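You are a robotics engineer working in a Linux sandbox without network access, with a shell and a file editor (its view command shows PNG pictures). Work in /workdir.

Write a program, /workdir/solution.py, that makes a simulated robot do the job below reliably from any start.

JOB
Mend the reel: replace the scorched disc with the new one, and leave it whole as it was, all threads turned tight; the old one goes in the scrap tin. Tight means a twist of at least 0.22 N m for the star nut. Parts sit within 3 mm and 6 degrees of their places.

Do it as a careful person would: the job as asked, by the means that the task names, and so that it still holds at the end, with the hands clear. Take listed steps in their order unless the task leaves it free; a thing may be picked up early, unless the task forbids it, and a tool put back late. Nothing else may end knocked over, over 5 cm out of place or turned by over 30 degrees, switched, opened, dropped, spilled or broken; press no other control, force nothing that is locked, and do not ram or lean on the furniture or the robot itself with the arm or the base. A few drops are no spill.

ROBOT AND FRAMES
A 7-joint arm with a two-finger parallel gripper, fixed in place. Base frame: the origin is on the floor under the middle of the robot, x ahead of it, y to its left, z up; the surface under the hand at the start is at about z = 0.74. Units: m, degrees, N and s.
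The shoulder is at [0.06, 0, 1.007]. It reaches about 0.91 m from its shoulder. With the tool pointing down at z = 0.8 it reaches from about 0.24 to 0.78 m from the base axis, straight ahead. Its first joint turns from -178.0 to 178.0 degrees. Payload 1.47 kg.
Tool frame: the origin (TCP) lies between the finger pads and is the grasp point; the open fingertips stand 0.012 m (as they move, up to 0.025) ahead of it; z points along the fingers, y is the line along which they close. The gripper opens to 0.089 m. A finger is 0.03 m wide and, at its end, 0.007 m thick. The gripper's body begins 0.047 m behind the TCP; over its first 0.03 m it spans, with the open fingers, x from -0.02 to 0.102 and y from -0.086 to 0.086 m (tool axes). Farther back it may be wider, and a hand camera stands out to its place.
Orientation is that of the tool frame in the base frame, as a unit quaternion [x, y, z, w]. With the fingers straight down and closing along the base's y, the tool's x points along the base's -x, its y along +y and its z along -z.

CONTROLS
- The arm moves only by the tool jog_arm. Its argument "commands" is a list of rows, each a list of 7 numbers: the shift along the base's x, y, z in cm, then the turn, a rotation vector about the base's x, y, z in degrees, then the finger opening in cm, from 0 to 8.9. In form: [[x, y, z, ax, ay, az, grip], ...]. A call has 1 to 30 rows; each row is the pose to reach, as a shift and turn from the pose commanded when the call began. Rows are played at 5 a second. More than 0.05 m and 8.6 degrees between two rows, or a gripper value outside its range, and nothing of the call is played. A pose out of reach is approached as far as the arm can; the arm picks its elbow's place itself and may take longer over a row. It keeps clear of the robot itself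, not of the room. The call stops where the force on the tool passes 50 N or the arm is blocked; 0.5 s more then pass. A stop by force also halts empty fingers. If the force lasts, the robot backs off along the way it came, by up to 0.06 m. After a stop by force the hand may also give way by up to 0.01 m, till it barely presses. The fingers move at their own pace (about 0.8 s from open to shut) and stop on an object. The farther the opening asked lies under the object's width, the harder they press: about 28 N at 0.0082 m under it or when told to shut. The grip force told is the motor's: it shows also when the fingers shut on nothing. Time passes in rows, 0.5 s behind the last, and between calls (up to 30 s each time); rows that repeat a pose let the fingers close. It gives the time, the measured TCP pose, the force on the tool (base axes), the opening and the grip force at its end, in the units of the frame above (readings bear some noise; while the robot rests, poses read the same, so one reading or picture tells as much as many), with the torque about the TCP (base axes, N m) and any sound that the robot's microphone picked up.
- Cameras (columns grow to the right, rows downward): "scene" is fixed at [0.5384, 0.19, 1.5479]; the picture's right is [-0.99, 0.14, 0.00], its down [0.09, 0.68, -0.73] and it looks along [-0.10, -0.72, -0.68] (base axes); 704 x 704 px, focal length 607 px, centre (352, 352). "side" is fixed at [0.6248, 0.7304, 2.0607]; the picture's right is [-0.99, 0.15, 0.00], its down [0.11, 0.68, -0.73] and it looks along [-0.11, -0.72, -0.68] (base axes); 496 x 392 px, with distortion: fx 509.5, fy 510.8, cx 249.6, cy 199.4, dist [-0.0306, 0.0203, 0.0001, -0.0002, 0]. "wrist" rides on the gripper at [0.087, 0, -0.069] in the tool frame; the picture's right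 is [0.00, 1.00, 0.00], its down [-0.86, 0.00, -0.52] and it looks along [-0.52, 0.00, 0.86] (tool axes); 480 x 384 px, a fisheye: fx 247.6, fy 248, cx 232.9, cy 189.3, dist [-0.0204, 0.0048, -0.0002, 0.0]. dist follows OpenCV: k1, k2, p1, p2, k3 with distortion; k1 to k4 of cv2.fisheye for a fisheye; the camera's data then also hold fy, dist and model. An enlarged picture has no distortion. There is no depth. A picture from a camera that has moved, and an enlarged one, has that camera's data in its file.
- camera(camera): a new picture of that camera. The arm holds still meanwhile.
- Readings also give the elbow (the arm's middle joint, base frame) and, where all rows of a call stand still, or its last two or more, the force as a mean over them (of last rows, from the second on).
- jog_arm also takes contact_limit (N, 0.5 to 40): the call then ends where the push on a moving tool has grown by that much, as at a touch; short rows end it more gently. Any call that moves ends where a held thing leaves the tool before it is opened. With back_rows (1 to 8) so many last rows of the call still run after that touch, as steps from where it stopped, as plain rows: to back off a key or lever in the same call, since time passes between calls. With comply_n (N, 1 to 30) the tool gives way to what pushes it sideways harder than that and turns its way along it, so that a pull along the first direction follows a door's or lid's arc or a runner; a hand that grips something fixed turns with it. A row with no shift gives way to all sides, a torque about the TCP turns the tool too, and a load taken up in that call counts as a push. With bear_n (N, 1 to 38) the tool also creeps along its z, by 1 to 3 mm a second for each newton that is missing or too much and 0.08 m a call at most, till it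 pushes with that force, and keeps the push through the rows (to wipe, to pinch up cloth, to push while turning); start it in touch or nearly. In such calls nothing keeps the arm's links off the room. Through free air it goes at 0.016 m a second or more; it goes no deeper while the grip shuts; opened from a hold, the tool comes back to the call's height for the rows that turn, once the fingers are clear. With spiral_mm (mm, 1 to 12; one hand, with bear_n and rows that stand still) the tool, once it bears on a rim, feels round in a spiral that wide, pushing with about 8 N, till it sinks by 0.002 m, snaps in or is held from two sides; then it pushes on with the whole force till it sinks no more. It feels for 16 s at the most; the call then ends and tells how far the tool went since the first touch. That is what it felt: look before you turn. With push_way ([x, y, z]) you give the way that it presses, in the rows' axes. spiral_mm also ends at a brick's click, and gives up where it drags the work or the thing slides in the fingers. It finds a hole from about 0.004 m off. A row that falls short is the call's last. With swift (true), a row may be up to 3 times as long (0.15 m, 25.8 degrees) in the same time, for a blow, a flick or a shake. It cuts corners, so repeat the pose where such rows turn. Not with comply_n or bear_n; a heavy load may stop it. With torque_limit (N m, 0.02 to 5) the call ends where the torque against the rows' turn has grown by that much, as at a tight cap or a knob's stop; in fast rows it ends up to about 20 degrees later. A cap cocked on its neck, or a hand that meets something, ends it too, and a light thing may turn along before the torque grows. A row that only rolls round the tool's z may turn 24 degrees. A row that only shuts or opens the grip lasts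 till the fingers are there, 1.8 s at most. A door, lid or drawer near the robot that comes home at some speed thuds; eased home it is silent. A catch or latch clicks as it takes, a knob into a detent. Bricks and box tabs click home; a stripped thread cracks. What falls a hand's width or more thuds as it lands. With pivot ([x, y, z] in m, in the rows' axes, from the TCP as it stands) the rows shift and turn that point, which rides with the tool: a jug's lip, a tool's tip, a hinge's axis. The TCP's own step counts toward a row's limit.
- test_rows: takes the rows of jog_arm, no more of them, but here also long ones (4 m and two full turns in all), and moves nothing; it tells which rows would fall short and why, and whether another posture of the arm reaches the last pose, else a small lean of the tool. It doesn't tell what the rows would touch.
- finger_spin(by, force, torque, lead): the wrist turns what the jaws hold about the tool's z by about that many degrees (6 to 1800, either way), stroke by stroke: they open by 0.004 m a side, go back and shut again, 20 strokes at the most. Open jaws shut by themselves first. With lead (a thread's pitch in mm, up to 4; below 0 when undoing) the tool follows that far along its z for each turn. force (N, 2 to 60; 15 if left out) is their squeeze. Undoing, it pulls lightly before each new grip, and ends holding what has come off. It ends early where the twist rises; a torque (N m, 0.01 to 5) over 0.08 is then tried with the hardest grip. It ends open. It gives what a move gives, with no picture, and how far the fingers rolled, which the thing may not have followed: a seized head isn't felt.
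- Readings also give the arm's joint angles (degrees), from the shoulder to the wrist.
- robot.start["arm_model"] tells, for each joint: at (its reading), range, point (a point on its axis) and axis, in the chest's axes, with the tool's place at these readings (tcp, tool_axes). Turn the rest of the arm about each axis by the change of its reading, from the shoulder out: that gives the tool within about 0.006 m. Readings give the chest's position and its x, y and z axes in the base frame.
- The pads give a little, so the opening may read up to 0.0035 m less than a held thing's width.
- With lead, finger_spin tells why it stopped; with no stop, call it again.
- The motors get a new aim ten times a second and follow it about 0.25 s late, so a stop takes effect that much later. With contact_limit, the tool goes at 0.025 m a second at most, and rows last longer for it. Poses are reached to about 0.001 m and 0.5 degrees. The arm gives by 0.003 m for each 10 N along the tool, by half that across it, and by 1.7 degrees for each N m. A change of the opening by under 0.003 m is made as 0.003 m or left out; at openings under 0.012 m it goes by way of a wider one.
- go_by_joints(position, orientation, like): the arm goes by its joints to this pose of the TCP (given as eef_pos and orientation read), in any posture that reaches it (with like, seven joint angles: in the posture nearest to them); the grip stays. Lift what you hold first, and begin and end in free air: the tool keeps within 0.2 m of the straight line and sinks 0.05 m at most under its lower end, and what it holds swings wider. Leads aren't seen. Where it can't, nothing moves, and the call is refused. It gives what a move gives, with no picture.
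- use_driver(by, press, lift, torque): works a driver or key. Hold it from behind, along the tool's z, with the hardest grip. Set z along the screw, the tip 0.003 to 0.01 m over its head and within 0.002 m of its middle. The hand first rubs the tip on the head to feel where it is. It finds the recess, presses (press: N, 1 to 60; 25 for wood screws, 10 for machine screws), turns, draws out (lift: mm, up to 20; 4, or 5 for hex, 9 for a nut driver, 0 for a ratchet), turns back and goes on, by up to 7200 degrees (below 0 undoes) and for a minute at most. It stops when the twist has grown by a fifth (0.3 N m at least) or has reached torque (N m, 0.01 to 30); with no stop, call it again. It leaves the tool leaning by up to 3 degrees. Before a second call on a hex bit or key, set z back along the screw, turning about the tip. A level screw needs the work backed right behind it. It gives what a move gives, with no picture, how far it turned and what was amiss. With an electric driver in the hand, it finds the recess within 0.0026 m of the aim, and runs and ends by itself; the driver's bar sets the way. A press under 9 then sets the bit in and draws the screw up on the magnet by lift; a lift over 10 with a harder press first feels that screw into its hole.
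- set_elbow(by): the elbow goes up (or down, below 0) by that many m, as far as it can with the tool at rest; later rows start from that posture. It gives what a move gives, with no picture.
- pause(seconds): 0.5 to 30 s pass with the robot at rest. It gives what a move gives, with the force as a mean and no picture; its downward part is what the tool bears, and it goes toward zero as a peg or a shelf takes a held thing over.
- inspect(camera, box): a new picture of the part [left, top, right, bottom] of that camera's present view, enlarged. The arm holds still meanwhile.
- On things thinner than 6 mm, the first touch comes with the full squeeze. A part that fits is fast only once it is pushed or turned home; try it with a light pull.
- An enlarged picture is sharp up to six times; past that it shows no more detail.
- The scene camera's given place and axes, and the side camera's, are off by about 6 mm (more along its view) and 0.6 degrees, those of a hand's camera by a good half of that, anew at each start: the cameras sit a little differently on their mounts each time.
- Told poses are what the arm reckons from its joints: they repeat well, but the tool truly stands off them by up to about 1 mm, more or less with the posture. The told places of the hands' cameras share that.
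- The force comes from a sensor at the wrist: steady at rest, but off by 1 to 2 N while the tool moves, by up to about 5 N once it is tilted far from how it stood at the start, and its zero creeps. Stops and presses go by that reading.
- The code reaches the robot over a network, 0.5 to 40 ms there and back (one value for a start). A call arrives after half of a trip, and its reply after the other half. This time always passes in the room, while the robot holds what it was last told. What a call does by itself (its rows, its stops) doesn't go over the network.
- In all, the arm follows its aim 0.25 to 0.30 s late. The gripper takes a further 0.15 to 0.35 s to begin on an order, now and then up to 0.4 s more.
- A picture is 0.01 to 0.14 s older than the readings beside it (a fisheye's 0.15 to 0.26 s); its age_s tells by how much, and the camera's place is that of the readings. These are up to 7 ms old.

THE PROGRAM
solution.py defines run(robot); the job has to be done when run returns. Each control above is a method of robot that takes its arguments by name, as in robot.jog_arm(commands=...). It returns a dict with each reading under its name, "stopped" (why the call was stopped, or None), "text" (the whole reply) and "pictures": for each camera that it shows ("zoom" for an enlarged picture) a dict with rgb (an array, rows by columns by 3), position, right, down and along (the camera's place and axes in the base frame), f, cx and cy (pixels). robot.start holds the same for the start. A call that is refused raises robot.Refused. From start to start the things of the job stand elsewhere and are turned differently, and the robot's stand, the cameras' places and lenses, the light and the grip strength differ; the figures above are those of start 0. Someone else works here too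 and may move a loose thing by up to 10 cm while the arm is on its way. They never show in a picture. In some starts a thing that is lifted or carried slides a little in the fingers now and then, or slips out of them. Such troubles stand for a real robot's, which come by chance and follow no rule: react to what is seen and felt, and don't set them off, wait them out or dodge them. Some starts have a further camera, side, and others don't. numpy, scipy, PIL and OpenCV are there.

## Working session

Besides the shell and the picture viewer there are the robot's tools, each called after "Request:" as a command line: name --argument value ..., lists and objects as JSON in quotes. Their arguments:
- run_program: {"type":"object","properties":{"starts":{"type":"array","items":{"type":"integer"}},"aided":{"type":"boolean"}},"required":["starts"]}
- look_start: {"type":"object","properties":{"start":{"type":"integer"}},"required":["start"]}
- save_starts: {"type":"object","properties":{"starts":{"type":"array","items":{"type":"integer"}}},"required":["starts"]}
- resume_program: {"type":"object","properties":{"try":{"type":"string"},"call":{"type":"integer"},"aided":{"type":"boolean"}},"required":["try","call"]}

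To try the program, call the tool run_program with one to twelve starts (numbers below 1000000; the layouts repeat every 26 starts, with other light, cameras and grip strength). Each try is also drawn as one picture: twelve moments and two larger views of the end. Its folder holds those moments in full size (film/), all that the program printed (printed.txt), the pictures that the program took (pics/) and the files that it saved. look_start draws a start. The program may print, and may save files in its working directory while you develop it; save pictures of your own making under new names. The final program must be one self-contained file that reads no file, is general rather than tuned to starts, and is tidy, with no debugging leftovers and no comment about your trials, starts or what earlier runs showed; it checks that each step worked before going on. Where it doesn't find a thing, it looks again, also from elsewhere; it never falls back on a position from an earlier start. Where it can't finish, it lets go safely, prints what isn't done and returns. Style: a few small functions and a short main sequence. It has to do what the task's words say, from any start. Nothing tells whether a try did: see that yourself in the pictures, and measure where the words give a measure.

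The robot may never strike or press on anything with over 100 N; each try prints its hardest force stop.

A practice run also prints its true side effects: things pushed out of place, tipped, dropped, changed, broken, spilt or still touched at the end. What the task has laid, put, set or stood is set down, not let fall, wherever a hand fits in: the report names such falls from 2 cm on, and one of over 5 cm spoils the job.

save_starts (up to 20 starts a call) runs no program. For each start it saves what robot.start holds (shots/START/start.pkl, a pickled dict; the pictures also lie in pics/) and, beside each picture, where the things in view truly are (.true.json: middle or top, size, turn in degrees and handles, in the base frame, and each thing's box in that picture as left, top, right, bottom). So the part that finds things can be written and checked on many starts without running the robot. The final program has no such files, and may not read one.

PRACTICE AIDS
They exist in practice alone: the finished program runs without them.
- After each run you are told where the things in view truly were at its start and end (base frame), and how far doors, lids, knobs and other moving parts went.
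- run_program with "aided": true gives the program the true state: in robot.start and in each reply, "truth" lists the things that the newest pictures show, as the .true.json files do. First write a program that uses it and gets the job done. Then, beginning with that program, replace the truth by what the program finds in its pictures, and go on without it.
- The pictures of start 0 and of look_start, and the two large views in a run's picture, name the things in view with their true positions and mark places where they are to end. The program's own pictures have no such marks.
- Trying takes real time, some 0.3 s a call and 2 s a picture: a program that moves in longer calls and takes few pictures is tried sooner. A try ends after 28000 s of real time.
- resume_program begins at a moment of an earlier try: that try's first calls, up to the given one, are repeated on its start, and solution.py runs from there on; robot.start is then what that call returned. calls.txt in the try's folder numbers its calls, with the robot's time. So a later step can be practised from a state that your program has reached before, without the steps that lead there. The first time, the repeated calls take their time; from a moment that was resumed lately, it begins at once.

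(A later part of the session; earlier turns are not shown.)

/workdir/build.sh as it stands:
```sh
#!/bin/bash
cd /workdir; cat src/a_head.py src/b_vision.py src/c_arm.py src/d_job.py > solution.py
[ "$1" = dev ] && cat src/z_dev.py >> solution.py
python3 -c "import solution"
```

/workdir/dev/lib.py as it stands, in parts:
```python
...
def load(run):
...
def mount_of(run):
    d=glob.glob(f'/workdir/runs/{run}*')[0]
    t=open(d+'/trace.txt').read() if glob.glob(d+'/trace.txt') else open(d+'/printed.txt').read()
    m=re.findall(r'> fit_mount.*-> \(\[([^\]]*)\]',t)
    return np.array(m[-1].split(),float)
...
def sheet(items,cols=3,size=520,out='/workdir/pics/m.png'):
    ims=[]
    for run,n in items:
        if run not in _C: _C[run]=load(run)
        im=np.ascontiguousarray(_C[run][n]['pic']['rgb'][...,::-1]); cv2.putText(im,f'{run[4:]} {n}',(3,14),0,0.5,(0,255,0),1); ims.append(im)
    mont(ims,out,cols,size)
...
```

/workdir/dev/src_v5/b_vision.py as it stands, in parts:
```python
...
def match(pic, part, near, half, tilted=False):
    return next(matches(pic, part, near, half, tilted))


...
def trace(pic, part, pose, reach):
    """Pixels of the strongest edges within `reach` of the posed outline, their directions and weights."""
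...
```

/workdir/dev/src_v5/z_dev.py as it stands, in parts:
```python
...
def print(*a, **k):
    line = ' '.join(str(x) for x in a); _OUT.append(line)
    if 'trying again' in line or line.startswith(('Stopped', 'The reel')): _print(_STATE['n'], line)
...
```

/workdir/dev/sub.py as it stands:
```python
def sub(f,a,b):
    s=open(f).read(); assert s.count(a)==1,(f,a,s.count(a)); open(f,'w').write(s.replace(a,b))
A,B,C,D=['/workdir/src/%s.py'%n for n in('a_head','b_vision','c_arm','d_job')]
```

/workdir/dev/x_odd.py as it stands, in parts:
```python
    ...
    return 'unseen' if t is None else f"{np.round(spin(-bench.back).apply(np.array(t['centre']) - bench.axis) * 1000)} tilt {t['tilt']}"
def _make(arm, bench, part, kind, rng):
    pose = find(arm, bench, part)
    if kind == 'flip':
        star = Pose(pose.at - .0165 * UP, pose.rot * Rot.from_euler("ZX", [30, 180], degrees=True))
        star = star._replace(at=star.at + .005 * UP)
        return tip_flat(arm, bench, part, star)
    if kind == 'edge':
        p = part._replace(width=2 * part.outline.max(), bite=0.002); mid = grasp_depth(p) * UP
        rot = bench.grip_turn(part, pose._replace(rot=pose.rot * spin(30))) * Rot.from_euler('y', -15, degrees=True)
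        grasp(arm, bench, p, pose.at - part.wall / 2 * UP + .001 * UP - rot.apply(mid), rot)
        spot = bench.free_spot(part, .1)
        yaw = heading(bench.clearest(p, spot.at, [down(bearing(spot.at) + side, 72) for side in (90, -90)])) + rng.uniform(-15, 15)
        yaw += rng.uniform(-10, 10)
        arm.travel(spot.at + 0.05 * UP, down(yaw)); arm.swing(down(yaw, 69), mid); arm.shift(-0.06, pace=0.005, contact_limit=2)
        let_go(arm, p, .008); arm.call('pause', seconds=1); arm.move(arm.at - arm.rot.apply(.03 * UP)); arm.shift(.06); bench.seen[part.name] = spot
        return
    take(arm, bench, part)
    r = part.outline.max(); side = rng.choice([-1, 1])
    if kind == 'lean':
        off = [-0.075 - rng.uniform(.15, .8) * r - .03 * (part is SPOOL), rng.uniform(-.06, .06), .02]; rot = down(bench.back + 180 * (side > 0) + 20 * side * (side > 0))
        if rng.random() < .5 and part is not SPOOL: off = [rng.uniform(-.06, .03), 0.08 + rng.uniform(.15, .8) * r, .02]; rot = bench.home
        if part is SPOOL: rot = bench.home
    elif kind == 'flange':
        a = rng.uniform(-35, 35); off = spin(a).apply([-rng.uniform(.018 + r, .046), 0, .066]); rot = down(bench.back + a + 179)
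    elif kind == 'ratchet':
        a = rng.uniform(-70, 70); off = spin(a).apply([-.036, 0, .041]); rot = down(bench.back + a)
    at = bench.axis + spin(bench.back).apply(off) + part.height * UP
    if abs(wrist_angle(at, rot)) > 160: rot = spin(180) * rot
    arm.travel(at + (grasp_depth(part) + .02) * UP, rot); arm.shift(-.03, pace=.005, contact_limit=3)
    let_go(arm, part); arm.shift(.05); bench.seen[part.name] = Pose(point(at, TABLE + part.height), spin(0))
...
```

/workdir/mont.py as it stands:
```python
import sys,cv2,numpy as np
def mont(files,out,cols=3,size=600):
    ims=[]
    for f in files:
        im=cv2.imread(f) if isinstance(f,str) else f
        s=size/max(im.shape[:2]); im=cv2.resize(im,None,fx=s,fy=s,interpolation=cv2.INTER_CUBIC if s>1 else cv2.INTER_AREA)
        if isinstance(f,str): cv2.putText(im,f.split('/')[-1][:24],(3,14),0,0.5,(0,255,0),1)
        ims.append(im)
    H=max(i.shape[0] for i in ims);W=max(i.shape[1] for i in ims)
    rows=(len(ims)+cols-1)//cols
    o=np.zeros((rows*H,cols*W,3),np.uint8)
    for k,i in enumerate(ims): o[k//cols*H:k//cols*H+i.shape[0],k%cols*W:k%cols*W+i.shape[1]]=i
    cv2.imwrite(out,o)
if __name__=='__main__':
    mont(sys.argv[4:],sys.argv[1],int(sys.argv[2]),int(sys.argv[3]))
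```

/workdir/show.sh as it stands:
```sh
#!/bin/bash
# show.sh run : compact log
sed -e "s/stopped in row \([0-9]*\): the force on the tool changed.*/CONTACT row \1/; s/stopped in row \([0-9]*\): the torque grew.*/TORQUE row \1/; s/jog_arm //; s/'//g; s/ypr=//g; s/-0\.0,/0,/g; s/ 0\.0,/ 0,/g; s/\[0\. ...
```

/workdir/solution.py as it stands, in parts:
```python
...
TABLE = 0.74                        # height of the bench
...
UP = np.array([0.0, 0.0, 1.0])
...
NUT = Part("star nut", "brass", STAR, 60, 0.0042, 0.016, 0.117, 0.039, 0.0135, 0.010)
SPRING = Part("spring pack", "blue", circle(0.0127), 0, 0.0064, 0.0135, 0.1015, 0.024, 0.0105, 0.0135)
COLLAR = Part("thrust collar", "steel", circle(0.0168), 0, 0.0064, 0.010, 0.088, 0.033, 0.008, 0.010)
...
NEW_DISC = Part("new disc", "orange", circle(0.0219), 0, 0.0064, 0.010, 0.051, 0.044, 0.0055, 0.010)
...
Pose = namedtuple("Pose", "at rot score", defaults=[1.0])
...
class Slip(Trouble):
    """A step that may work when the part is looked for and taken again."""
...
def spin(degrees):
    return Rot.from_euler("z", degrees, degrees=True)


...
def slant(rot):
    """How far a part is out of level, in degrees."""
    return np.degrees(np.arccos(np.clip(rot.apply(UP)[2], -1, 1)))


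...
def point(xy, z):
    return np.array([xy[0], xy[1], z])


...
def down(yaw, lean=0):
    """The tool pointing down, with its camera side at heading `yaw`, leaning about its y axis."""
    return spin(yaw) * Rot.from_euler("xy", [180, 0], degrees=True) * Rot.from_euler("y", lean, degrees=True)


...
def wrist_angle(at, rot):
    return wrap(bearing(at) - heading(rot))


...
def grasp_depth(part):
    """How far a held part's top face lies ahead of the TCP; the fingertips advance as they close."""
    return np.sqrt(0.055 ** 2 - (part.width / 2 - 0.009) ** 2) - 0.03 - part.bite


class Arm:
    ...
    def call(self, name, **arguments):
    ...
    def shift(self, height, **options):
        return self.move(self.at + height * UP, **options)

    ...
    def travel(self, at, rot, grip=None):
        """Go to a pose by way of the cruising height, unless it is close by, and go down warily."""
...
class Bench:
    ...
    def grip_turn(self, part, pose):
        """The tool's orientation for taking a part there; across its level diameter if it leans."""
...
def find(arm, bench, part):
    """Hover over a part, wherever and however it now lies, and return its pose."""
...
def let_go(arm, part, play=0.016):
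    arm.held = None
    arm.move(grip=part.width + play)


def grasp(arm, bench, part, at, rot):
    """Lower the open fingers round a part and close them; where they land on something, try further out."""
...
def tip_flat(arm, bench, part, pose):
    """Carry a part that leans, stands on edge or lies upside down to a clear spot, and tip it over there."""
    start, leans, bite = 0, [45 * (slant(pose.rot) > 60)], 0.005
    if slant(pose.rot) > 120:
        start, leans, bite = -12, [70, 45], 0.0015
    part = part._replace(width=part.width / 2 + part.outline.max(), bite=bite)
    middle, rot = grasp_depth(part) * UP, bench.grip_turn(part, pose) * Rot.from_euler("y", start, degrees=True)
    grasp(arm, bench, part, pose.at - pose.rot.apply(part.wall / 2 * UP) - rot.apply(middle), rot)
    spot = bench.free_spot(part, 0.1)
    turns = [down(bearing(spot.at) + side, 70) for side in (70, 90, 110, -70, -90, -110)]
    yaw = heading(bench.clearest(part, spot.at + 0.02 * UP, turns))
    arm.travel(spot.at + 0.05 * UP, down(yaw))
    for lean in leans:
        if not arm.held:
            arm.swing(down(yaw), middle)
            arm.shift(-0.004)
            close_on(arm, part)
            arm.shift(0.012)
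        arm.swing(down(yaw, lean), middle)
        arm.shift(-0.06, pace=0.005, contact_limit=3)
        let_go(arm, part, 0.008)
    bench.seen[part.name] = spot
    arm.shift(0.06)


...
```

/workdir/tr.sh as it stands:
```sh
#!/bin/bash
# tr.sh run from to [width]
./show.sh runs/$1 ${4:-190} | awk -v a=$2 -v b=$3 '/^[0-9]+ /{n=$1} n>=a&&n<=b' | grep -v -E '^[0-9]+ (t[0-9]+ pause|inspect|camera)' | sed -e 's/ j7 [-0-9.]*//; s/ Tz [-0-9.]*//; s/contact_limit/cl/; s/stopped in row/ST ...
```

```bash
cd /workdir && ./tr.sh 033_start62 332 360 200; echo ...; ./tr.sh 033_start62 408 439 200 | grep -v ' T '
```

```text
332 t518 {rows: 8, last: [-14.91, -0.3, 0, 0, 0, 58.56, 8.9]} p [510.5 196.6 904.9] yaw 149.9 F [0.7, -0.1, -0.4] o 0.0888  
   > resting (star nut,[0.5104 0.1967 0.7559],0.0900) -> (Pose([510.4 196.7 756. ] [30.  0.  0.] s=0.89),Pose([584.3 266.1 778. ] [50.  0.  0.] s=0.28))
335 t524 {cl: 10, rows: 3, last: [0, 0, -9.4, 0, 0, 0.14, 5.9]} p [510.9 196.3 810.7] yaw 149.7 F [0.6, 0.2, -0.6] o 0.0588  
   > resting (star nut,[0.5104 0.1967 0.756 ],0.0250) -> (Pose([510.4 196.7 756. ] [30.  0.  0.] s=0.79),Pose([517.1 221.3 756. ] [55.  0.  0.] s=0.11))
   > close_look (star nut,Pose([510.4 196.7 756. ] [30.  0.  0.] s=0.89)) -> Pose([510.4 196.9 756. ] [29.5  0.   0. ] s=0.79)
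338 t526 {cl: 10, rows: 1, last: [0, 0.03, -1.45, 0, 0, -0.46, 5.5]} p [510.7 196.6 796.2] yaw 149.7 F [0.5, 0.1, -0.5] o 0.0548  
      T star nut [0.549, 0.126, 0.748] yaw 92.0 tilt 0 [0.74, 0.756]
339 t528 {cl: 3, rows: 7, last: [0, 0, -3.0, 0, 0, 0, 5.5]} p [510.7 197.  766.7] yaw 149.7 F [0.4, 0, -0.5] o 0.0548  
340 t529 {rows: 2, last: [0, 0, 0, 0, 0, 0, 2.9]} p [510.7 197.1 766.7] yaw 149.7 F [0.44, -0.01, -0.57] o 0.0288  
341 t531 {rows: 1, last: [0, 0, 0, 0, 0, 0, 5.5]} p [510.7 197.1 766.7] yaw 149.7 F [0.43, -0.01, -0.54] o 0.0548  
the fingers missed the star nut; trying again
342 t532 {rows: 4, last: [0, 0, 13.85, 0, 0, 0, 8.9]} p [510.7 196.9 904.8] yaw 149.7 F [0.2, -0.3, -0.6] o 0.0888  
   > resting (star nut,[0.5104 0.1969 0.756 ],0.0900) -> (Pose([549.6 125.2 756. ] [30.  0.  0.] s=0.82),Pose([584.3 266.4 778. ] [50.  0.  0.] s=0.30))
345 t535 {rows: 1, last: [0, 0, 0, 0, 0, 0, 5.9]} p [510.8 197.  904.8] yaw 149.7 F [0.37, 0.07, -0.56] o 0.0588  
346 t539 {rows: 19, last: [1.96, -3.58, 0, 0, 0, -149.77, 5.9]} p [530.4 161.2 905. ] yaw -0.3 F [0.5, -0.1, -0.4] o 0.0588  
347 t544 {rows: 19, last: [1.96, -3.58, 0, 0, 0, -149.77, 5.9]} p [550.  125.7 904.9] yaw -150.1 F [0.6, 0, -0.5] o 0.0588  
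348 t548 {cl: 10, rows: 3, last: [0, 0, -9.4, 0, 0, 0, 5.9]} p [549.9 125.5 811.3] yaw -150.0 F [0.6, -0.3, -0.4] o 0.0588  
   > resting (star nut,[0.5496 0.1252 0.756 ],0.0250) -> (Pose([549.6 125.2 756. ] [30.  0.  0.] s=0.75),Pose([574.2 135.3 756. ] [35.  0.  0.] s=0.13))
   > close_look (star nut,Pose([549.6 125.2 756. ] [30.  0.  0.] s=0.82)) -> Pose([549.2 125.  755.9] [32.1  0.  -0. ] s=0.75)
351 t550 {cl: 10, rows: 1, last: [-0.04, -0.02, -1.46, 0, 0, 2.1, 5.5]} p [549.6 124.5 795.9] yaw -148.0 F [0.2, -0.3, -0.5] o 0.0548  
352 t552 {cl: 3, rows: 7, last: [0, 0, -3.0, 0, 0, 0, 5.5]} p [549.8 125.1 766. ] yaw -148.0 F [0.5, -0.1, -0.9] o 0.0548  
353 t554 {rows: 2, last: [0, 0, 0, 0, 0, 0, 2.9]} p [549.6 125.  766. ] yaw -148.0 F [0.48, -0.22, -0.29] o 0.0392  
354 t555 {cl: 12, rows: 5, last: [0, 0, 2.0, 0, 0, 0, 2.9]} p [549.2 125.7 786.4] yaw -148.0 F [0.4, -0.3, -1.1] o 0.0392  
355 t556 {rows: 3, last: [0, 0, 11.86, 0, 0, 0, 2.9]} p [549.4 125.2 904.9] yaw -148.0 F [0.5, 0.1, -0.5] o 0.0392  
356 t561 {rows: 18, last: [5.55, 3.73, 0, 0, 0, 142.6, 2.9]} p [605.3 162.9 905.1] yaw -5.4 F [0.8, -0.2, -1.3] o 0.0392  
357 t565 {rows: 18, last: [5.55, 3.73, 0, 0, 0, 142.6, 2.9]} p [660.5 200.2 904.4] yaw 137.2 F [0.7, -0.3, -1.2] o 0.0392  
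358 t566 {cl: 10, rows: 1, last: [0, 0, -1.35, 0, 0, 0, 2.9]} p [660.9 200.1 891.8] yaw 137.1 F [0.6, -0.1, -1.3] o 0.0392  
      T star nut [0.66, 0.201, 0.873] yaw 17.0 tilt 0 [0.865, 0.881]
   > in_hand (star nut) -> Pose([-0.3 -0.3 10.3] [ 120.1   -0.3 -179.7] s=0.92)
...
408 t688 {rows: 1, last: [0, 0, 0, 0, 0, -4.0, 2.9]} p [660.3 201.9 867. ] yaw 100.7 F [-0.9, -1.3, 0.3] o 0.0388  
409 t689 {rows: 1, last: [0, 0, 0, 0, 0, -4.0, 2.9]} p [660.4 201.9 867. ] yaw 96.7 F [-0.1, -1.0, 0.5] o 0.0388  
410 t690 {rows: 1, last: [0, 0, 0, 0, 0, -4.0, 2.9]} p [660.6 201.9 866.9] yaw 92.9 F [3.2, 0.3, -0.8] o 0.0388  
411 t691 {rows: 1, last: [0, 0, 0, 0, 0, -4.0, 2.9]} p [660.8 201.8 867.1] yaw 88.9 F [2.6, 0.5, -0.9] o 0.0392  
   > twist () -> 0.0675
416 t696 {rows: 1, last: [0, 0, 0, 0, 0, -4.0, 2.9]} p [660.9 201.8 866.8] yaw 85.1 F [3.9, -0.3, -0.9] o 0.0392  
   > twist () -> 0.2650
421 t700 {rows: 1, last: [0, 0, 0, 0, 0, -4.0, 2.9]} p [661.1 201.9 866.7] yaw 81.4 F [4.9, -1.2, -0.9] o 0.0392  
   > twist () -> 0.2225
426 t705 {rows: 1, last: [0, 0, 0, 0, 0, -4.0, 2.9]} p [661.3 202.  866.7] yaw 77.8 F [7.3, 0.1, -0.8] o 0.0392  
   > twist () -> 0.3325
431 t711 {rows: 1, last: [0, 0, 0, 0, 0, 0, 5.5]} p [661.1 202.  866.7] yaw 77.1 F [0.71, -0.32, -0.83] o 0.0552  
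432 t712 {rows: 2, last: [0, 0, 4.0, 0, 0, 0, 5.5]} p [660.  201.9 907.3] yaw 76.4 F [0.5, 0.1, -1.3] o 0.0552  
433 t714 {rows: 2, last: [0.01, -0.21, 6.01, -0.16, -0.2, 0, 8.9]} p [660.  199.3 967.3] yaw 76.4 F [0.4, 0.1, -1.0] o 0.0888  
   > resting (star nut,[0.6602 0.1996 0.857 ],0.0900) -> (Pose([660.2 199.6 857. ] [20.  0.  0.] s=0.91),Pose([748.6 268.  778. ] [5. 0. 0.] s=0.29))
436 t716 {rows: 2, last: [0, 0, -5.5, 0, 0, 4.03, 5.9]} p [660.4 199.3 912.9] yaw 80.3 F [0.6, 0.5, -0.8] o 0.0588  
   > resting (star nut,[0.6602 0.1996 0.857 ],0.0250) -> (Pose([660.2 199.6 857. ] [20.  0.  0.] s=0.86),Pose([681.4 179.5 822. ] [20.  0.  0.] s=0.09))
   > close_look (star nut,Pose([660.2 199.6 857. ] [20.  0.  0.] s=0.91)) -> Pose([660.1 199.5 856.9] [19.3  0.  -0. ] s=0.86)
   > shift_part (star nut,screw_on) -> None
The reel is mended, and the scorched disc is in the scrap tin.
439 t718 {rows: 2, last: [0, 0, 7.8, 0, 0, 0, 5.9]} p [659.3 200.2 989.5] yaw 80.4 F [0.5, 0, -1.3] o 0.0588  
```

```bash
cd /workdir && python3 - <<'E'
import re,glob
for d in sorted(glob.glob('runs/03[23]_start*')):
    L=open(d+'/trace.txt').read().split('\n')
    i=max(k for k,l in enumerate(L) if 'nut_is_caught' in l)
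    z=[l for l in L[:i] if 'twist' in l][-1].split()[-1]
    j=max(k for k,l in enumerate(L) if 'torque grew' in l)
    out=[]
    for l in L[j:]:
        m=re.search(r'jog_arm.* yaw (\S+) j7.*Tz (\S+) o (\S+)',l)
        if m:
            if float(m[3])>.05: break
            out.append(m[2])
        elif 'twist' in l: out.append('(%.2f)'%float(l.split()[-1]))
    print(d[5:],'zero',z,' '.join(out))
E
```

```text
032_start35 zero 0.0200 -0.12 0.25 0.28 0.33 0.4 (0.14) 0.48 (0.18) 0.53 (0.23) 0.62 (0.27) 0.45 (0.27) 0.62 (0.31)
032_start38 zero 0.0000 -0.42 0.63 (0.28)
032_start44 zero 0.0075 0.02 0.18 0.18 0.25 0.21 0.28 0.42 (0.12) 0.27 0.59 (0.23) 0.65 (0.26) 0.69 (0.28) 0.6 (0.35)
032_start47 zero 0.0075 -0.07 0.05 0.2 0.17 0.16 0.17 0.19 0.26 0.37 0.6 (0.17) 0.69 (0.28) 0.75 (0.11) 0.71 (0.33)
032_start50 zero 0.0000 -0.09 0.2 0.27 0.18 0.34 0.3 0.46 (0.18) 0.57 (0.20) 0.68 (0.28)
032_start51 zero 0.0000 -0.14 0.13 0.22 0.27 0.35 0.29 0.49 (0.16) 0.5 (0.22) 0.43 (0.28) 0.53 (0.33)
032_start52 zero 0.0100 -0.35 0.45 (0.21) 0.25 0.51 (0.24) 0.69 (0.32)
032_start53 zero -0.0075 -0.04 0.16 0.2 0.19 0.31 0.38 (0.11) 0.42 (0.17) 0.5 (0.15) 0.52 (0.26) 0.7 (0.15) 0.5 (0.28)
033_start38 zero 0.0025 -0.48 0.6 (0.23) 0.75 (0.33)
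033_start44 zero 0.0050 -0.08 0.18 0.16 0.23 0.25 0.27 0.36 0.45 (0.18) 0.41 (0.14) 0.31 0.44 (0.20) 0.63 (0.30)
033_start54 zero -0.0150 -0.05 0.15 0.04 0.12 0.17 0.29 0.34 0.49 (0.09) 0.48 (0.21) 0.61 (0.21) 0.66 (0.15) 0.36 (0.34)
033_start55 zero -0.0175 -0.07 0.16 0.19 0.27 0.16 0.33 0.33 0.5 (0.15) 0.5 (0.24) 0.68 (0.23) 0.59 (0.36)
033_start56 zero -0.0050 -0.1 0.16 0.1 0.22 0.21 0.27 0.39 (0.08) 0.31 0.47 (0.23) 0.61 (0.30)
033_start57 zero -0.0025 -0.1 0.14 0.09 0.32 0.34 0.44 (0.17) 0.46 (0.07) 0.54 (0.15) 0.51 (0.30)
033_start58 zero 0.0075 -0.05 0.19 0.18 0.23 0.22 0.35 0.38 (0.13) 0.58 (0.23) 0.61 (0.18) 0.68 (0.29)
033_start59 zero 0.0000 -0.16 0.21 0.19 0.17 0.31 0.32 0.36 0.53 (0.20) 0.62 (0.26) 0.38 (0.26) 0.56 (0.34)
033_start60 zero -0.0025 -0.07 0.2 0.2 0.27 0.33 0.39 (0.12) 0.45 (0.13) 0.37 (0.15) 0.66 (0.26) 0.44 (0.24) 0.59 (0.29)
033_start61 zero 0.0075 -0.14 0.17 0.26 0.28 0.28 0.39 (0.13) 0.42 (0.16) 0.46 (0.21) 0.67 (0.28) 0.75 (0.28) 0.49 (0.30)
033_start62 zero 0.0200 -0.09 0.24 0.27 0.27 0.41 (0.07) 0.43 (0.27) 0.54 (0.22) 0.64 (0.33)
033_start63 zero 0.0000 -0.1 0.15 0.21 0.21 0.26 0.36 0.49 (0.17) 0.56 (0.21) 0.6 (0.27) 0.55 (0.28) 0.61 (0.30)
```

```bash
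cd /workdir && rm -rf dev/src_v5 && cp -r src dev/src_v5 && python3 - <<'E'
exec(open('/workdir/dev/sub.py').read())
sub(D,'''    start, leans, bite = 0, [45 * (slant(pose.rot) > 60)], 0.005
    if slant(pose.rot) > 120:
        start, leans, bite = -12, [70, 45], 0.0015
    part = part._replace(width=part.width / 2 + part.outline.max(), bite=bite)
    middle, rot = grasp_depth(part) * UP, bench.grip_turn(part, pose) * Rot.from_euler("y", start, degrees=True)
    grasp(arm, bench, part, pose.at - pose.rot.apply(part.wall / 2 * UP) - rot.apply(middle), rot)
''','''    centre, upright = pose.at - pose.rot.apply(part.wall / 2 * UP), slant(pose.rot) > 60
    part, start, leans = part._replace(width=part.width / 2 + part.outline.max(), bite=0.005), 0, [45 * upright]
    if slant(pose.rot) > 120:
        part, start, leans = part._replace(bite=0.0015), -12, [70, 45]
    elif upright and len(bench.missed) % 2:  # its rim could not be gripped: carry it clear by its faces first
        part, pose, leans = part._replace(width=part.height), Pose(centre, spin(90) * pose.rot), [0]
    middle, rot = grasp_depth(part) * UP, bench.grip_turn(part, pose) * Rot.from_euler("y", start, degrees=True)
    grasp(arm, bench, part, centre - rot.apply(middle), rot)
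''')
s=open('dev/x_odd.py').read()
s=s.replace("def _make(arm, bench, part, kind, rng):\n","""def _make(arm, bench, part, kind, rng):
    if kind == 'wedge':
        _make(arm, bench, part, 'edge', rng)
        pose = find(arm, bench, part)
        if not 60 < slant(pose.rot) < 120: raise Slip('flat')
        c = pose.at - pose.rot.apply(part.wall / 2 * UP); p = part._replace(width=part.height, bite=.004); r = part.outline.max()
        rot = bench.grip_turn(p, Pose(c, spin(90) * pose.rot)); off = np.array([0, 0, grasp_depth(p)])
        where = rng.choice(['front', 'left', 'right']); turn = rng.choice([0, 0, 90]) + rng.uniform(-15, 15)
        out = {'front': 180, 'left': 90, 'right': -90}[where] + bench.back
        gap = .001 + (r if abs(turn) < 45 else part.height / 2) + (.002 if abs(turn) < 45 else r * abs(np.cos(np.radians(turn))))
        at = bench.axis + spin(out).apply([(.075 if where == 'front' else .08) + gap, rng.uniform(-.04, .04), 0]) + r * UP
        if abs(turn) > 45: at = at + spin(out).apply([.009, 0, 0])
        to = min([down(out + turn), down(out + turn + 180)], key=lambda t: abs(abs(wrist_angle(at, t)) - 60))
        if abs(turn) < 45: off[0] = -.008 * np.sign(to.apply([1, 0, 0]) @ spin(out).apply([1, 0, 0]))
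        grasp(arm, bench, p, c - rot.apply(off), rot)
        arm.travel(at - to.apply(off) + .03 * UP, to); arm.shift(-.04, pace=.005, contact_limit=3)
        let_go(arm, p, .005); arm.call('pause', seconds=1); arm.shift(.06); bench.seen[part.name] = Pose(point(at, TABLE + part.height), spin(0))
        return
""")
open('dev/x_odd.py','w').write(s)
open('dev/x_wedge.py','w').write("\n_PLAN = [(NUT, ['wedge']), (SPRING, ['wedge'] * 3), (COLLAR, ['wedge'] * 2), (NEW_DISC, ['wedge'])]\n")
E
./build.sh dev; cat dev/x_odd.py dev/x_wedge.py >> solution.py; python3 -c "import solution"
```

```text
(no output)
```

Request:
run_program --starts '[44,45,46,35]' --aided true

```text
start 44: the program ran to its end; ended at 1764 s after 1088 calls; force stops 0; side effects: none; picture: runs/034_start44/film.png
truly, at the start (base frame, m): new disc middle [0.65, -0.012, 0.745], turned 84.0 degrees; reel spool middle [0.66, 0.2, 0.802], turned -90.0 degrees; thrust collar middle [0.66, 0.2, 0.823], turned -90.0 degrees; spring pack middle [0.66, 0.2, 0.834], turned -90.0 degrees; star nut middle [0.66, 0.2, 0.849], turned -90.0 degrees; scrap top [0.715, -0.143, 0.744], turned -63.0 degrees
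truly, at the end (base frame, m): new disc middle [0.518, 0.307, 0.745], turned 167.0 degrees; reel spool middle [0.661, 0.2, 0.802], turned -90.0 degrees; thrust collar middle [0.583, 0.049, 0.745], turned 113.0 degrees; spring pack middle [0.617, 0.35, 0.747], turned 152.0 degrees; star nut middle [0.51, 0.197, 0.748], turned 31.0 degrees; scrap top [0.715, -0.143, 0.744], turned -63.0 degrees; leaflet middle [0.94, 0.27, 0.873], turned -74.0 degrees
(setup) nut-wedge90:192+201/5 (setup) pack-wedge0:448+28/0 (setup) pack-wedge0:495+28/0 (setup) pack-wedge0:542+28/0 (setup) collar-wedge0:652+45/0 collar-wedge90:778+191/4 disc-wedge90:1026+62/1
joints -82..78 -37..85 -55..84 20..154 -76..71 19..101 -159..171

start 45: the program ran to its end; ended at 2546 s after 1573 calls; force stops 0; side effects: none; picture: runs/034_start45/film.png
truly, at the start (base frame, m): new disc middle [0.507, -0.033, 0.745], turned -5.0 degrees; reel spool middle [0.66, 0.1, 0.802], turned -90.0 degrees; thrust collar middle [0.66, 0.1, 0.823], turned -90.0 degrees; spring pack middle [0.66, 0.1, 0.834], turned -90.0 degrees; star nut middle [0.66, 0.1, 0.849], turned -90.0 degrees; scrap top [0.642, -0.157, 0.744], turned -36.0 degrees; scrap tin middle [0.642, -0.157, 0.751], turned -36.0 degrees
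truly, at the end (base frame, m): new disc middle [0.506, 0.185, 0.745], turned -113.0 degrees; reel spool middle [0.66, 0.1, 0.802], turned -92.0 degrees; thrust collar middle [0.655, 0.25, 0.745], turned -179.0 degrees; spring pack middle [0.522, 0.046, 0.747], turned 0.0 degrees; star nut middle [0.459, 0.104, 0.76], turned 125.0 degrees; scrap top [0.642, -0.157, 0.744], turned -36.0 degrees; scrap tin middle [0.642, -0.157, 0.751], turned -36.0 degrees; leaflet middle [0.898, 0.154, 0.873], turned -75.0 degrees
155 765 FAILED star nut wedge the star nut was not found [-200.   11.   20.] tilt 90
(setup) pack-wedge90:854+138/3 pack-wedge90:1048+138/3 (setup) pack-wedge0:1205+27/0 collar-wedge90:1314+65/1 (setup) collar-wedge0:1398+28/0 disc-wedge90:1483+90/1
joints -86..81 -52..84 -46..110 21..148 -69..47 14..98 -159..165

start 46: the program ran to its end; ended at 4045 s after 2469 calls; force stops 0; side effects: none; picture: runs/034_start46/film.png
truly, at the start (base frame, m): new disc middle [0.691, -0.047, 0.745], turned 66.0 degrees; reel spool middle [0.66, 0.1, 0.802], turned -90.0 degrees; thrust collar middle [0.66, 0.1, 0.823], turned -90.0 degrees; spring pack middle [0.66, 0.1, 0.834], turned -90.0 degrees; star nut middle [0.66, 0.1, 0.849], turned -90.0 degrees; scrap top [0.525, -0.072, 0.744], turned 156.0 degrees
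truly, at the end (base frame, m): new disc middle [0.663, -0.06, 0.745], turned -27.0 degrees; reel spool middle [0.661, 0.1, 0.802], turned -90.0 degrees; thrust collar middle [0.658, 0.252, 0.745], turned -60.0 degrees; spring pack middle [0.52, 0.118, 0.747], turned 3.0 degrees; star nut middle [0.557, 0.032, 0.748], turned 113.0 degrees; scrap top [0.525, -0.072, 0.744], turned 156.0 degrees; scrap tin middle [0.525, -0.072, 0.751], turned 156.0 degrees; leaflet middle [0.937, 0.046, 0.873], turned -91.0 degrees
167 932 FAILED star nut wedge the star nut was not found [-99. -37.  20.] tilt 90
pack-wedge90:1017+138/3 pack-wedge90:1211+68/1 pack-wedge90:1335+135/3 collar-wedge90:1557+159/3 collar-wedge90:1772+164/3 disc-wedge90:1993+476/1
joints -68..89 -30..90 -76..91 34..147 -69..35 17..101 -149..175

start 35: the program ran to its end; ended at 2341 s after 1421 calls; force stops 0; side effects: none; picture: runs/034_start35/film.png
truly, at the start (base frame, m): new disc middle [0.449, -0.453, 0.745], turned 146.0 degrees; reel spool middle [0.608, -0.325, 0.802], turned -135.0 degrees; thrust collar middle [0.608, -0.325, 0.823], turned -135.0 degrees; spring pack middle [0.608, -0.325, 0.834], turned -135.0 degrees; star nut middle [0.608, -0.325, 0.849], turned -135.0 degrees; scrap top [0.429, -0.624, 0.744], turned -130.0 degrees
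truly, at the end (base frame, m): new disc middle [0.497, -0.44, 0.745], turned -36.0 degrees; reel spool middle [0.608, -0.326, 0.802], turned -134.0 degrees; thrust collar middle [0.438, -0.299, 0.745], turned 171.0 degrees; spring pack middle [0.684, -0.189, 0.747], turned 46.0 degrees; star nut middle [0.501, -0.221, 0.748], turned 167.0 degrees; scrap top [0.429, -0.624, 0.744], turned -130.0 degrees; scrap tin middle [0.429, -0.624, 0.751], turned -130.0 degrees; leaflet middle [0.865, -0.576, 0.873], turned -127.0 degrees
(setup) nut-wedge90:155+90/1 pack-wedge90:327+67/1 pack-wedge90:450+134/3 pack-wedge90:640+135/3 collar-wedge90:858+68/1 collar-wedge90:1005+155/3 disc-wedge90:1220+201/2
joints -128..44 -56..95 -61..81 21..142 -59..55 29..114 -152..159
```

```bash
cd /workdir && ./tr.sh 034_start45 155 330 200 | grep -E '####|   >|  T |trying' | cut -c1-210 | head -70
```

```text
#### recover star nut wedge [-197.    8.   20.] tilt 90
   > resting (star nut,[0.4505 0.0159 0.756 ],0.0900) -> (Pose([462.8 103.2 756. ] [25.  0.  0.] s=0.34),Pose([504.3 -28.9 756. ] [50.  0.  0.] s=0.33))
   > resting (star nut,[0.4628 0.1032 0.756 ],0.0250) -> (Pose([460.6 101.  756. ] [10.  0.  0.] s=0.40),Pose([444.9 127.9 756. ] [25.  0.  0.] s=0.12))
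   > close_look (star nut,Pose([462.8 103.2 756. ] [25.  0.  0.] s=0.34)) -> Pose([460.1 100.6 756. ] [13.2  0.   0. ] s=0.40)
   > side_looks (star nut,Pose([462.8 103.2 756. ] [25.  0.  0.] s=0.34)) -> Pose([460.1 109.3 761.2] [-30.  30.   0.] s=0.55)
      T star nut [0.467, 0.106, 0.76] yaw -168.0 tilt 90 [0.731, 0.788]
the fingers missed the star nut; trying again
   > resting (star nut,[0.4601 0.1093 0.7612],0.0900) -> (Pose([465.7 110.5 756. ] [15.  0.  0.] s=0.38),Pose([463.4 138.5 756. ] [10.  0.  0.] s=0.13))
   > resting (star nut,[0.4657 0.1105 0.756 ],0.0250) -> (Pose([465.7 103.7 756. ] [0. 0. 0.] s=0.39),Pose([447.8 131.7 756. ] [35.  0.  0.] s=0.12))
   > close_look (star nut,Pose([465.7 110.5 756. ] [15.  0.  0.] s=0.38)) -> Pose([465.8 104.8 756. ] [-1.8  0.   0. ] s=0.39)
   > side_looks (star nut,Pose([465.7 110.5 756. ] [15.  0.  0.] s=0.38)) -> Pose([465.5 113.6 761.5] [105.  89.  -0.] s=0.53)
      T star nut [0.459, 0.104, 0.76] yaw 125.0 tilt 90 [0.731, 0.788]
the star nut had to be tipped over; trying again
   > resting (star nut,[0.4594 0.1034 0.756 ],0.0900) -> (Pose([466.1 107.9 756. ] [10.  0.  0.] s=0.33),Pose([457.1  67.6 756. ] [35.  0.  0.] s=0.15))
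   > resting (star nut,[0.4661 0.1079 0.756 ],0.0250) -> (Pose([459.4 102.3 756. ] [20.  0.  0.] s=0.36),Pose([473.9 128.1 756. ] [45.  0.  0.] s=0.17))
   > close_look (star nut,Pose([466.1 107.9 756. ] [10.  0.  0.] s=0.33)) -> Pose([459.2 102.9 756. ] [24. -0. -0.] s=0.36)
   > side_looks (star nut,Pose([466.1 107.9 756. ] [10.  0.  0.] s=0.33)) -> Pose([461.9 105.5 750. ] [-0. 30. -0.] s=0.40)
   > resting (star nut,[0.4594 0.1034 0.756 ],0.3500) -> (Pose([507.9 -31.  756. ] [35.  0.  0.] s=0.33),Pose([737.5  41.8 778. ] [20.  0.  0.] s=0.32))
   > resting (star nut,[0.4594 0.1034 0.756 ],0.3500) -> (Pose([498.6 -42.2 756. ] [50.  0.  0.] s=0.31),Pose([731.9 144.5 778. ] [35.  0.  0.] s=0.29))
   > resting (star nut,[0.4594 0.1034 0.756 ],0.3500) -> (Pose([504.2 -19.8 756. ] [10.  0.  0.] s=0.41),Pose([457.5 122.1 756. ] [25.  0.  0.] s=0.39))
   > resting (star nut,[ 0.5042 -0.0198  0.756 ],0.0900) -> (Pose([505.3 -31.  756. ] [40.  0.  0.] s=0.33),Pose([456.  -52.3 756. ] [30.  0.  0.] s=0.12))
   > resting (star nut,[ 0.5053 -0.031   0.756 ],0.0250) -> (Pose([505.3 -27.6 756. ] [40.  0.  0.] s=0.34),Pose([514.2 -53.4 756. ] [5. 0. 0.] s=0.14))
   > close_look (star nut,Pose([505.3 -31.  756. ] [40.  0.  0.] s=0.33)) -> Pose([505.1 -27.9 756. ] [38.1  0.   0. ] s=0.34)
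   > side_looks (star nut,Pose([505.3 -31.  756. ] [40.  0.  0.] s=0.33)) -> Pose([506.3 -31.8 750.7] [105.    1.7   1. ] s=0.44)
   > resting (star nut,[0.4575 0.1221 0.756 ],0.0900) -> (Pose([465.3 106.4 756. ] [10.  0.  0.] s=0.34),Pose([456.4  65.  756. ] [35.  0.  0.] s=0.14))
   > resting (star nut,[0.4653 0.1064 0.756 ],0.0250) -> (Pose([458.6 103.1 756. ] [20.  0.  0.] s=0.36),Pose([473.2 127.7 756. ] [40.  0.  0.] s=0.16))
   > close_look (star nut,Pose([465.3 106.4 756. ] [10.  0.  0.] s=0.34)) -> Pose([459.1 103.6 756. ] [17.7 -0.  -0. ] s=0.36)
   > side_looks (star nut,Pose([465.3 106.4 756. ] [10.  0.  0.] s=0.34)) -> Pose([464.7 107.8 746.5] [-0. 30. -0.] s=0.39)
   > resting (star nut,[0.4594 0.1034 0.756 ],0.3500) -> (Pose([461.2 107.2 756. ] [55.  0.  0.] s=0.39),Pose([506. -31. 756.] [35.  0.  0.] s=0.33))
   > resting (star nut,[0.4612 0.1072 0.756 ],0.0900) -> (Pose([452.3 117.2 756. ] [30.  0.  0.] s=0.30),Pose([472.4  90.4 756. ] [40.  0.  0.] s=0.18))
   > resting (star nut,[0.4523 0.1172 0.756 ],0.0250) -> (Pose([460.1 118.4 756. ] [55.  0.  0.] s=0.29),Pose([472.4  92.6 756. ] [55.  0.  0.] s=0.17))
   > close_look (star nut,Pose([452.3 117.2 756. ] [30.  0.  0.] s=0.30)) -> Pose([460.1 118.4 756. ] [54.1 -0.   0. ] s=0.29)
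```

```bash
cd /workdir && ./tr.sh 034_start46 167 260 200 | grep -E '####|   >|  T |trying' | cut -c1-210 | head -30; cat dev/lib.py
```

```text
#### recover star nut wedge [-99. -37.  20.] tilt 90
   > resting (star nut,[0.5605 0.0407 0.756 ],0.0900) -> (Pose([559.4  73.2 756. ] [10.  0.  0.] s=0.33),Pose([589.6  27.3 778. ] [35.  0.  0.] s=0.26))
   > resting (star nut,[0.5594 0.0732 0.756 ],0.0250) -> (Pose([570.6  67.6 756. ] [35.  0.  0.] s=0.28),Pose([544.8  56.4 756. ] [45.  0.  0.] s=0.27))
   > close_look (star nut,Pose([559.4  73.2 756. ] [10.  0.  0.] s=0.33)) -> Pose([572.   68.5 756. ] [38.4  0.  -0. ] s=0.28)
   > side_looks (star nut,Pose([559.4  73.2 756. ] [10.  0.  0.] s=0.33)) -> Pose([569.5  79.2 761.4] [180.  89.   0.] s=0.43)
   > resting (star nut,[0.5896 0.0273 0.778 ],0.0250) -> (Pose([586.3  25.1 778. ] [40.  0.  0.] s=0.27),Pose([567.2  32.9 756. ] [10.  0.  0.] s=0.20))
   > close_look (star nut,Pose([589.6  27.3 778. ] [35.  0.  0.] s=0.26)) -> Pose([587.8  25.4 778. ] [40.  0. -0.] s=0.27)
   > side_looks (star nut,Pose([589.6  27.3 778. ] [35.  0.  0.] s=0.26)) -> Pose([601.2  27.2 802.6] [15. 45.  0.] s=0.44)
   > resting (star nut,[0.5605 0.0407 0.756 ],0.3500) -> (Pose([579.2  59.4 756. ] [30.  0.  0.] s=0.37),Pose([687.4 -45.1 756. ] [40.  0.  0.] s=0.34))
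   > resting (star nut,[0.5605 0.0407 0.756 ],0.3500) -> (Pose([551.2  48.2 756. ] [20.  0.  0.] s=0.36),Pose([674.4 -54.5 756. ] [55.  0.  0.] s=0.34))
   > resting (star nut,[0.5605 0.0407 0.756 ],0.3500) -> (Pose([683.7 -35.8 756. ] [50.  0.  0.] s=0.48),Pose([562.4  70.6 756. ] [40.  0.  0.] s=0.38))
   > resting (star nut,[ 0.6837 -0.0358  0.756 ],0.0900) -> (Pose([690.4 -50.4 756. ] [55.  0.  0.] s=0.33),Pose([603.1  21.3 778. ] [45.  0.  0.] s=0.29))
   > resting (star nut,[ 0.6904 -0.0504  0.756 ],0.0250) -> (Pose([687.1 -51.5 756. ] [55.  0.  0.] s=0.33),Pose([678.1 -26.8 756. ] [10.  0.  0.] s=0.12))
   > close_look (star nut,Pose([690.4 -50.4 756. ] [55.  0.  0.] s=0.33)) -> Pose([686.6 -51.7 756. ] [55.  0.  0.] s=0.33)
   > side_looks (star nut,Pose([690.4 -50.4 756. ] [55.  0.  0.] s=0.33)) -> Pose([689.9 -47.2 749.1] [45.   1.7  1. ] s=0.45)
   > resting (star nut,[0.6031 0.0213 0.778 ],0.0250) -> (Pose([589.6  23.6 778. ] [50.  0.  0.] s=0.30),Pose([601.9   1.2 756. ] [30.  0.  0.] s=0.13))
   > close_look (star nut,Pose([603.1  21.3 778. ] [45.  0.  0.] s=0.29)) -> Pose([589.8  24.5 778. ] [47.7 -0.   0. ] s=0.30)
import sys,time,glob,pickle,json,re; sys.path.insert(0,'/workdir')
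exec(''.join(open(f'/workdir/src/{f}.py').read() for f in('a_head','b_vision','c_arm','d_job')))
from mont import mont
np.set_printoptions(precision=2,suppress=True,linewidth=200)
P={'star nut':NUT,'spring pack':SPRING,'thrust collar':COLLAR,'reel spool':SPOOL,'scorched disc':OLD_DISC,'new disc':NEW_DISC}
def load(run):
    L=pickle.load(open(glob.glob(f'/workdir/runs/{run}*/log.pkl')[0],'rb'))
    for e in L:
        e['pic']['rgb']=cv2.imdecode(e['pic']['rgb'],1)
        if e['q'] is not None: e['pic']['tool']=Rot.from_quat(e['q'])
        else:
            y=e['pic']['right']; a=e['pic']['along']; d=e['pic']['down']
            M=Rot.align_vectors([y,d,a],[[0,1,0],[-.857,0,-.515],[-.515,0,.857]])[0]; e['pic']['tool']=M; e['p']=e['pic']['position']-M.apply([.087,0,-.069])
    return {e['n']:e for e in L}

def mount_of(run):
    d=glob.glob(f'/workdir/runs/{run}*')[0]
    t=open(d+'/trace.txt').read() if glob.glob(d+'/trace.txt') else open(d+'/printed.txt').read()
    m=re.findall(r'> fit_mount.*-> \(\[([^\]]*)\]',t)
    return np.array(m[-1].split(),float)
def true_top(e,name):
    for t in e['truth'] or []:
        if t['name']==name:
            c=t.get('centre',t.get('top')); z=t['foot_top_z'][1]-(0.012 if name=='reel spool' else 0)
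            return np.array([c[0],c[1],z]),t
    return None,None
def sheet(items,cols=3,size=520,out='/workdir/pics/m.png'):
    ims=[]
    for run,n in items:
        if run not in _C: _C[run]=load(run)
        im=np.ascontiguousarray(_C[run][n]['pic']['rgb'][...,::-1]); cv2.putText(im,f'{run[4:]} {n}',(3,14),0,0.5,(0,255,0),1); ims.append(im)
    mont(ims,out,cols,size)
_C={}
```

```bash
cd /workdir && grep -n -E 'inspect|side_looks' runs/034_start45/trace.txt | awk -F: '$1>0' | sed -n '/^[0-9]*:15[5-9]\|^[0-9]*:1[6-9][0-9] \|^[0-9]*:2[0-6][0-9] /p' | cut -c1-60 | awk -F: '{print $2}' | awk '{printf $1" "}'; echo; python3 - <<'E'
exec(open('/workdir/dev/lib.py').read())
L=load('034_start45')
ns=[n for n,e in L.items() if e['who']=='side_looks' and n>155][:12]; print(ns)
sheet([('034_start45',n) for n in ns],4,380)
E
```

```text
159 164 168 172 177 181 191 194 198 202 207 215 231 236 240 244 249 253 265 1551 1554 1563 1570 1573 
[168, 172, 177, 181, 198, 202, 207, 215, 240, 244, 249, 253]
```

View /workdir/pics/m.png

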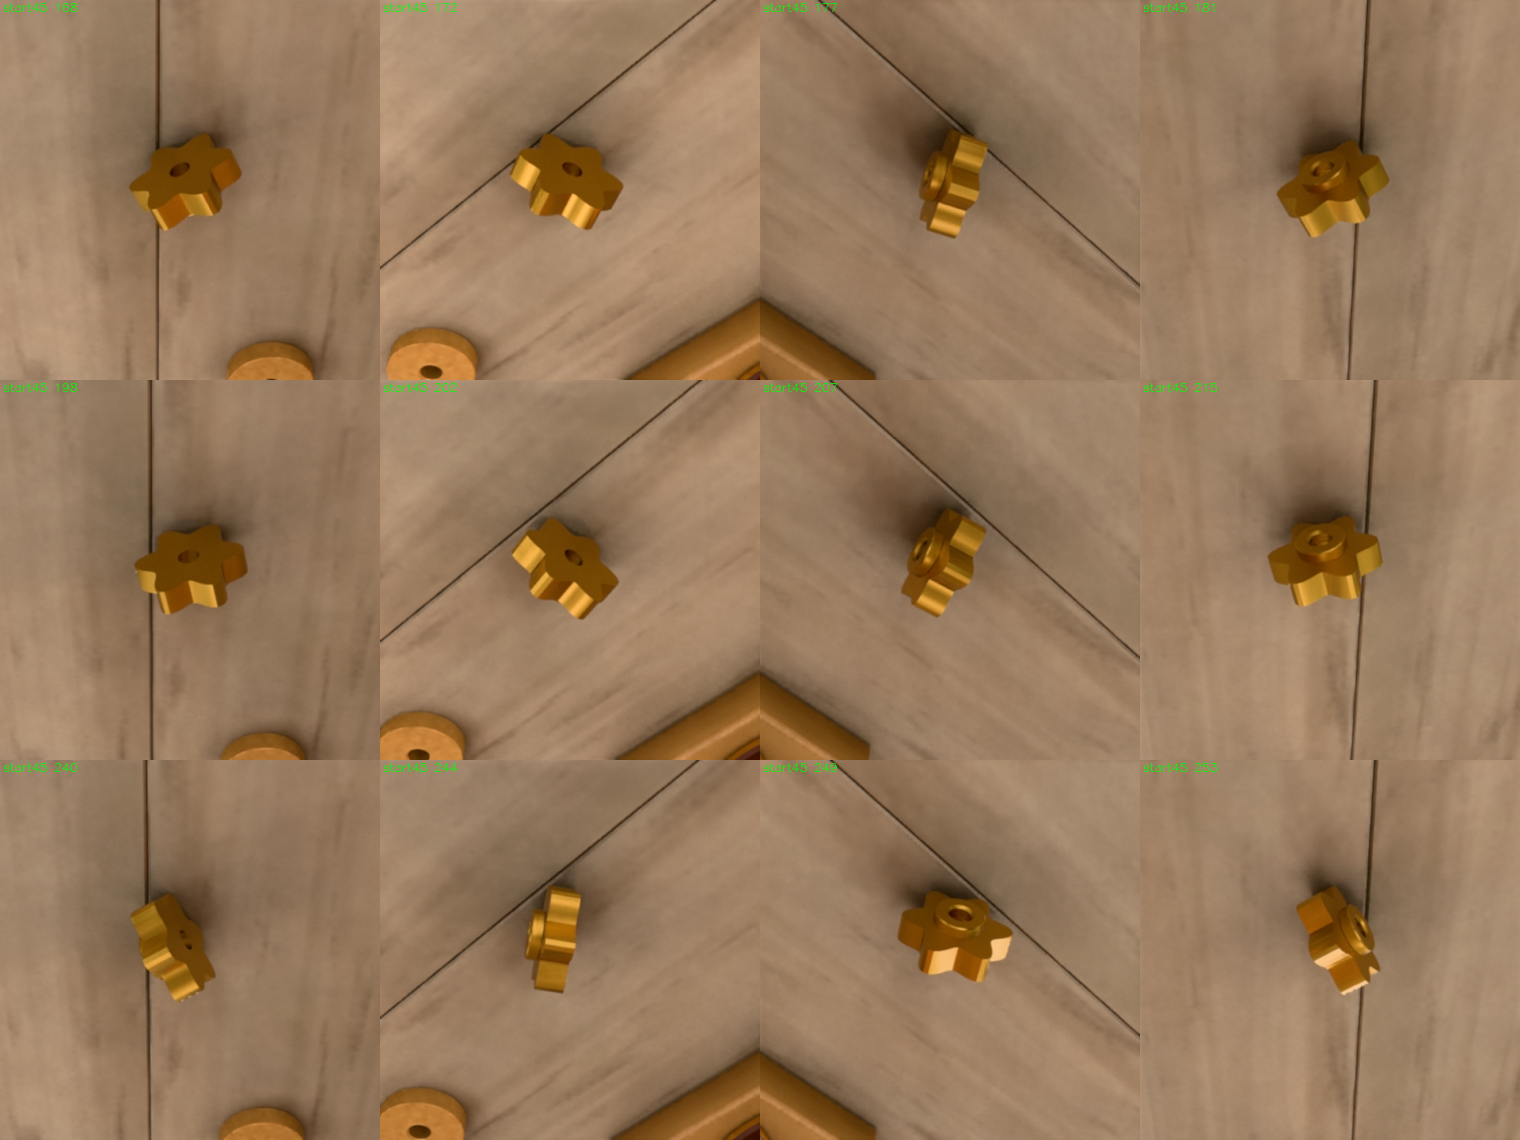

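```bash
cd /workdir && cat > dev/side_eval.py <<'E'
exec(open('/workdir/dev/lib.py').read())
import os
def cases(runs):
    out=[]
    for run in runs:
        L=load(run); lines=open(glob.glob(f'/workdir/runs/{run}*')[0]+'/trace.txt').read().split('\n'); n=0; seen=set()
        for l in lines:
            m=re.match(r'(\d+) ',l)
            if m: n=int(m[1])
            m=re.search(r'> side_looks \(([a-z ]+),Pose\(\[([^\]]*)\]',l)
            if m:
                es=[L[k] for k in sorted(k for k in L if k<=n and L[k]['who']=='side_looks')[-4:]]
                name=m[1]; at=np.array(m[2].split(),float)/1000; tn='reel spool' if name=='spool' else name
                t=next((t for e in es[::-1] for t in e['truth'] or [] if t['name']==tn and np.linalg.norm((np.array(t['centre'])-at)[:2])<.035),None)
                key=(name,tuple(t['centre']) if t else tuple(np.round(at[:2]/.02)))
                if key in seen: continue
                seen.add(key)
                out.append(dict(run=run,n=n,name=tn,at=at,t=t,pics=[e['pic'] for e in es],mount=mount_of(run)))
    return out
if __name__=='__main__':
    runs=[os.path.basename(d) for d in sorted(glob.glob('/workdir/runs/03[014]_start*'))]
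    C=cases(runs); print(len(C)); pickle.dump(C,open('/workdir/dev/side_cases.pkl','wb'))
    from collections import Counter
    print(Counter((c['name'],None if c['t'] is None else (0 if c['t']['tilt']<5 else 90 if 60<c['t']['tilt']<120 else 180 if c['t']['tilt']>120 else 30)) for c in C))
E
python3 dev/side_eval.py; nproc; sed -n '/def _proxy/,+3p' src/z_dev.py; python3 - <<'E'
import pickle
C=pickle.load(open('/workdir/dev/side_cases.pkl','rb')); print(C[0]['pics'][0].keys(), C[0]['t'])
E
```

```text
259
Counter({('spring pack', 90): 37, ('thrust collar', 90): 30, ('star nut', 0): 25, ('star nut', None): 20, ('new disc', None): 20, ('star nut', 90): 16, ('new disc', 90): 13, ('star nut', 30): 12, ('star nut', 180): 10, ('new disc', 30): 9, ('thrust collar', None): 8, ('new disc', 180): 8, ('thrust collar', 0): 8, ('scorched disc', None): 6, ('thrust collar', 180): 5, ('reel spool', 30): 5, ('reel spool', 0): 5, ('thrust collar', 30): 5, ('scorched disc', 30): 5, ('scorched disc', 90): 4, ('scorched disc', 180): 4, ('spring pack', 0): 4})
2
dict_keys(['position', 'right', 'down', 'along', 'f', 'cx', 'cy', 'age_s', 'rgb', 'tool']) {'name': 'star nut', 'centre': [0.511, 0.02, 0.748], 'size': [0.044, 0.039, 0.016], 'yaw': -90.0, 'tilt': 0, 'foot_top_z': [0.74, 0.756]}
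```

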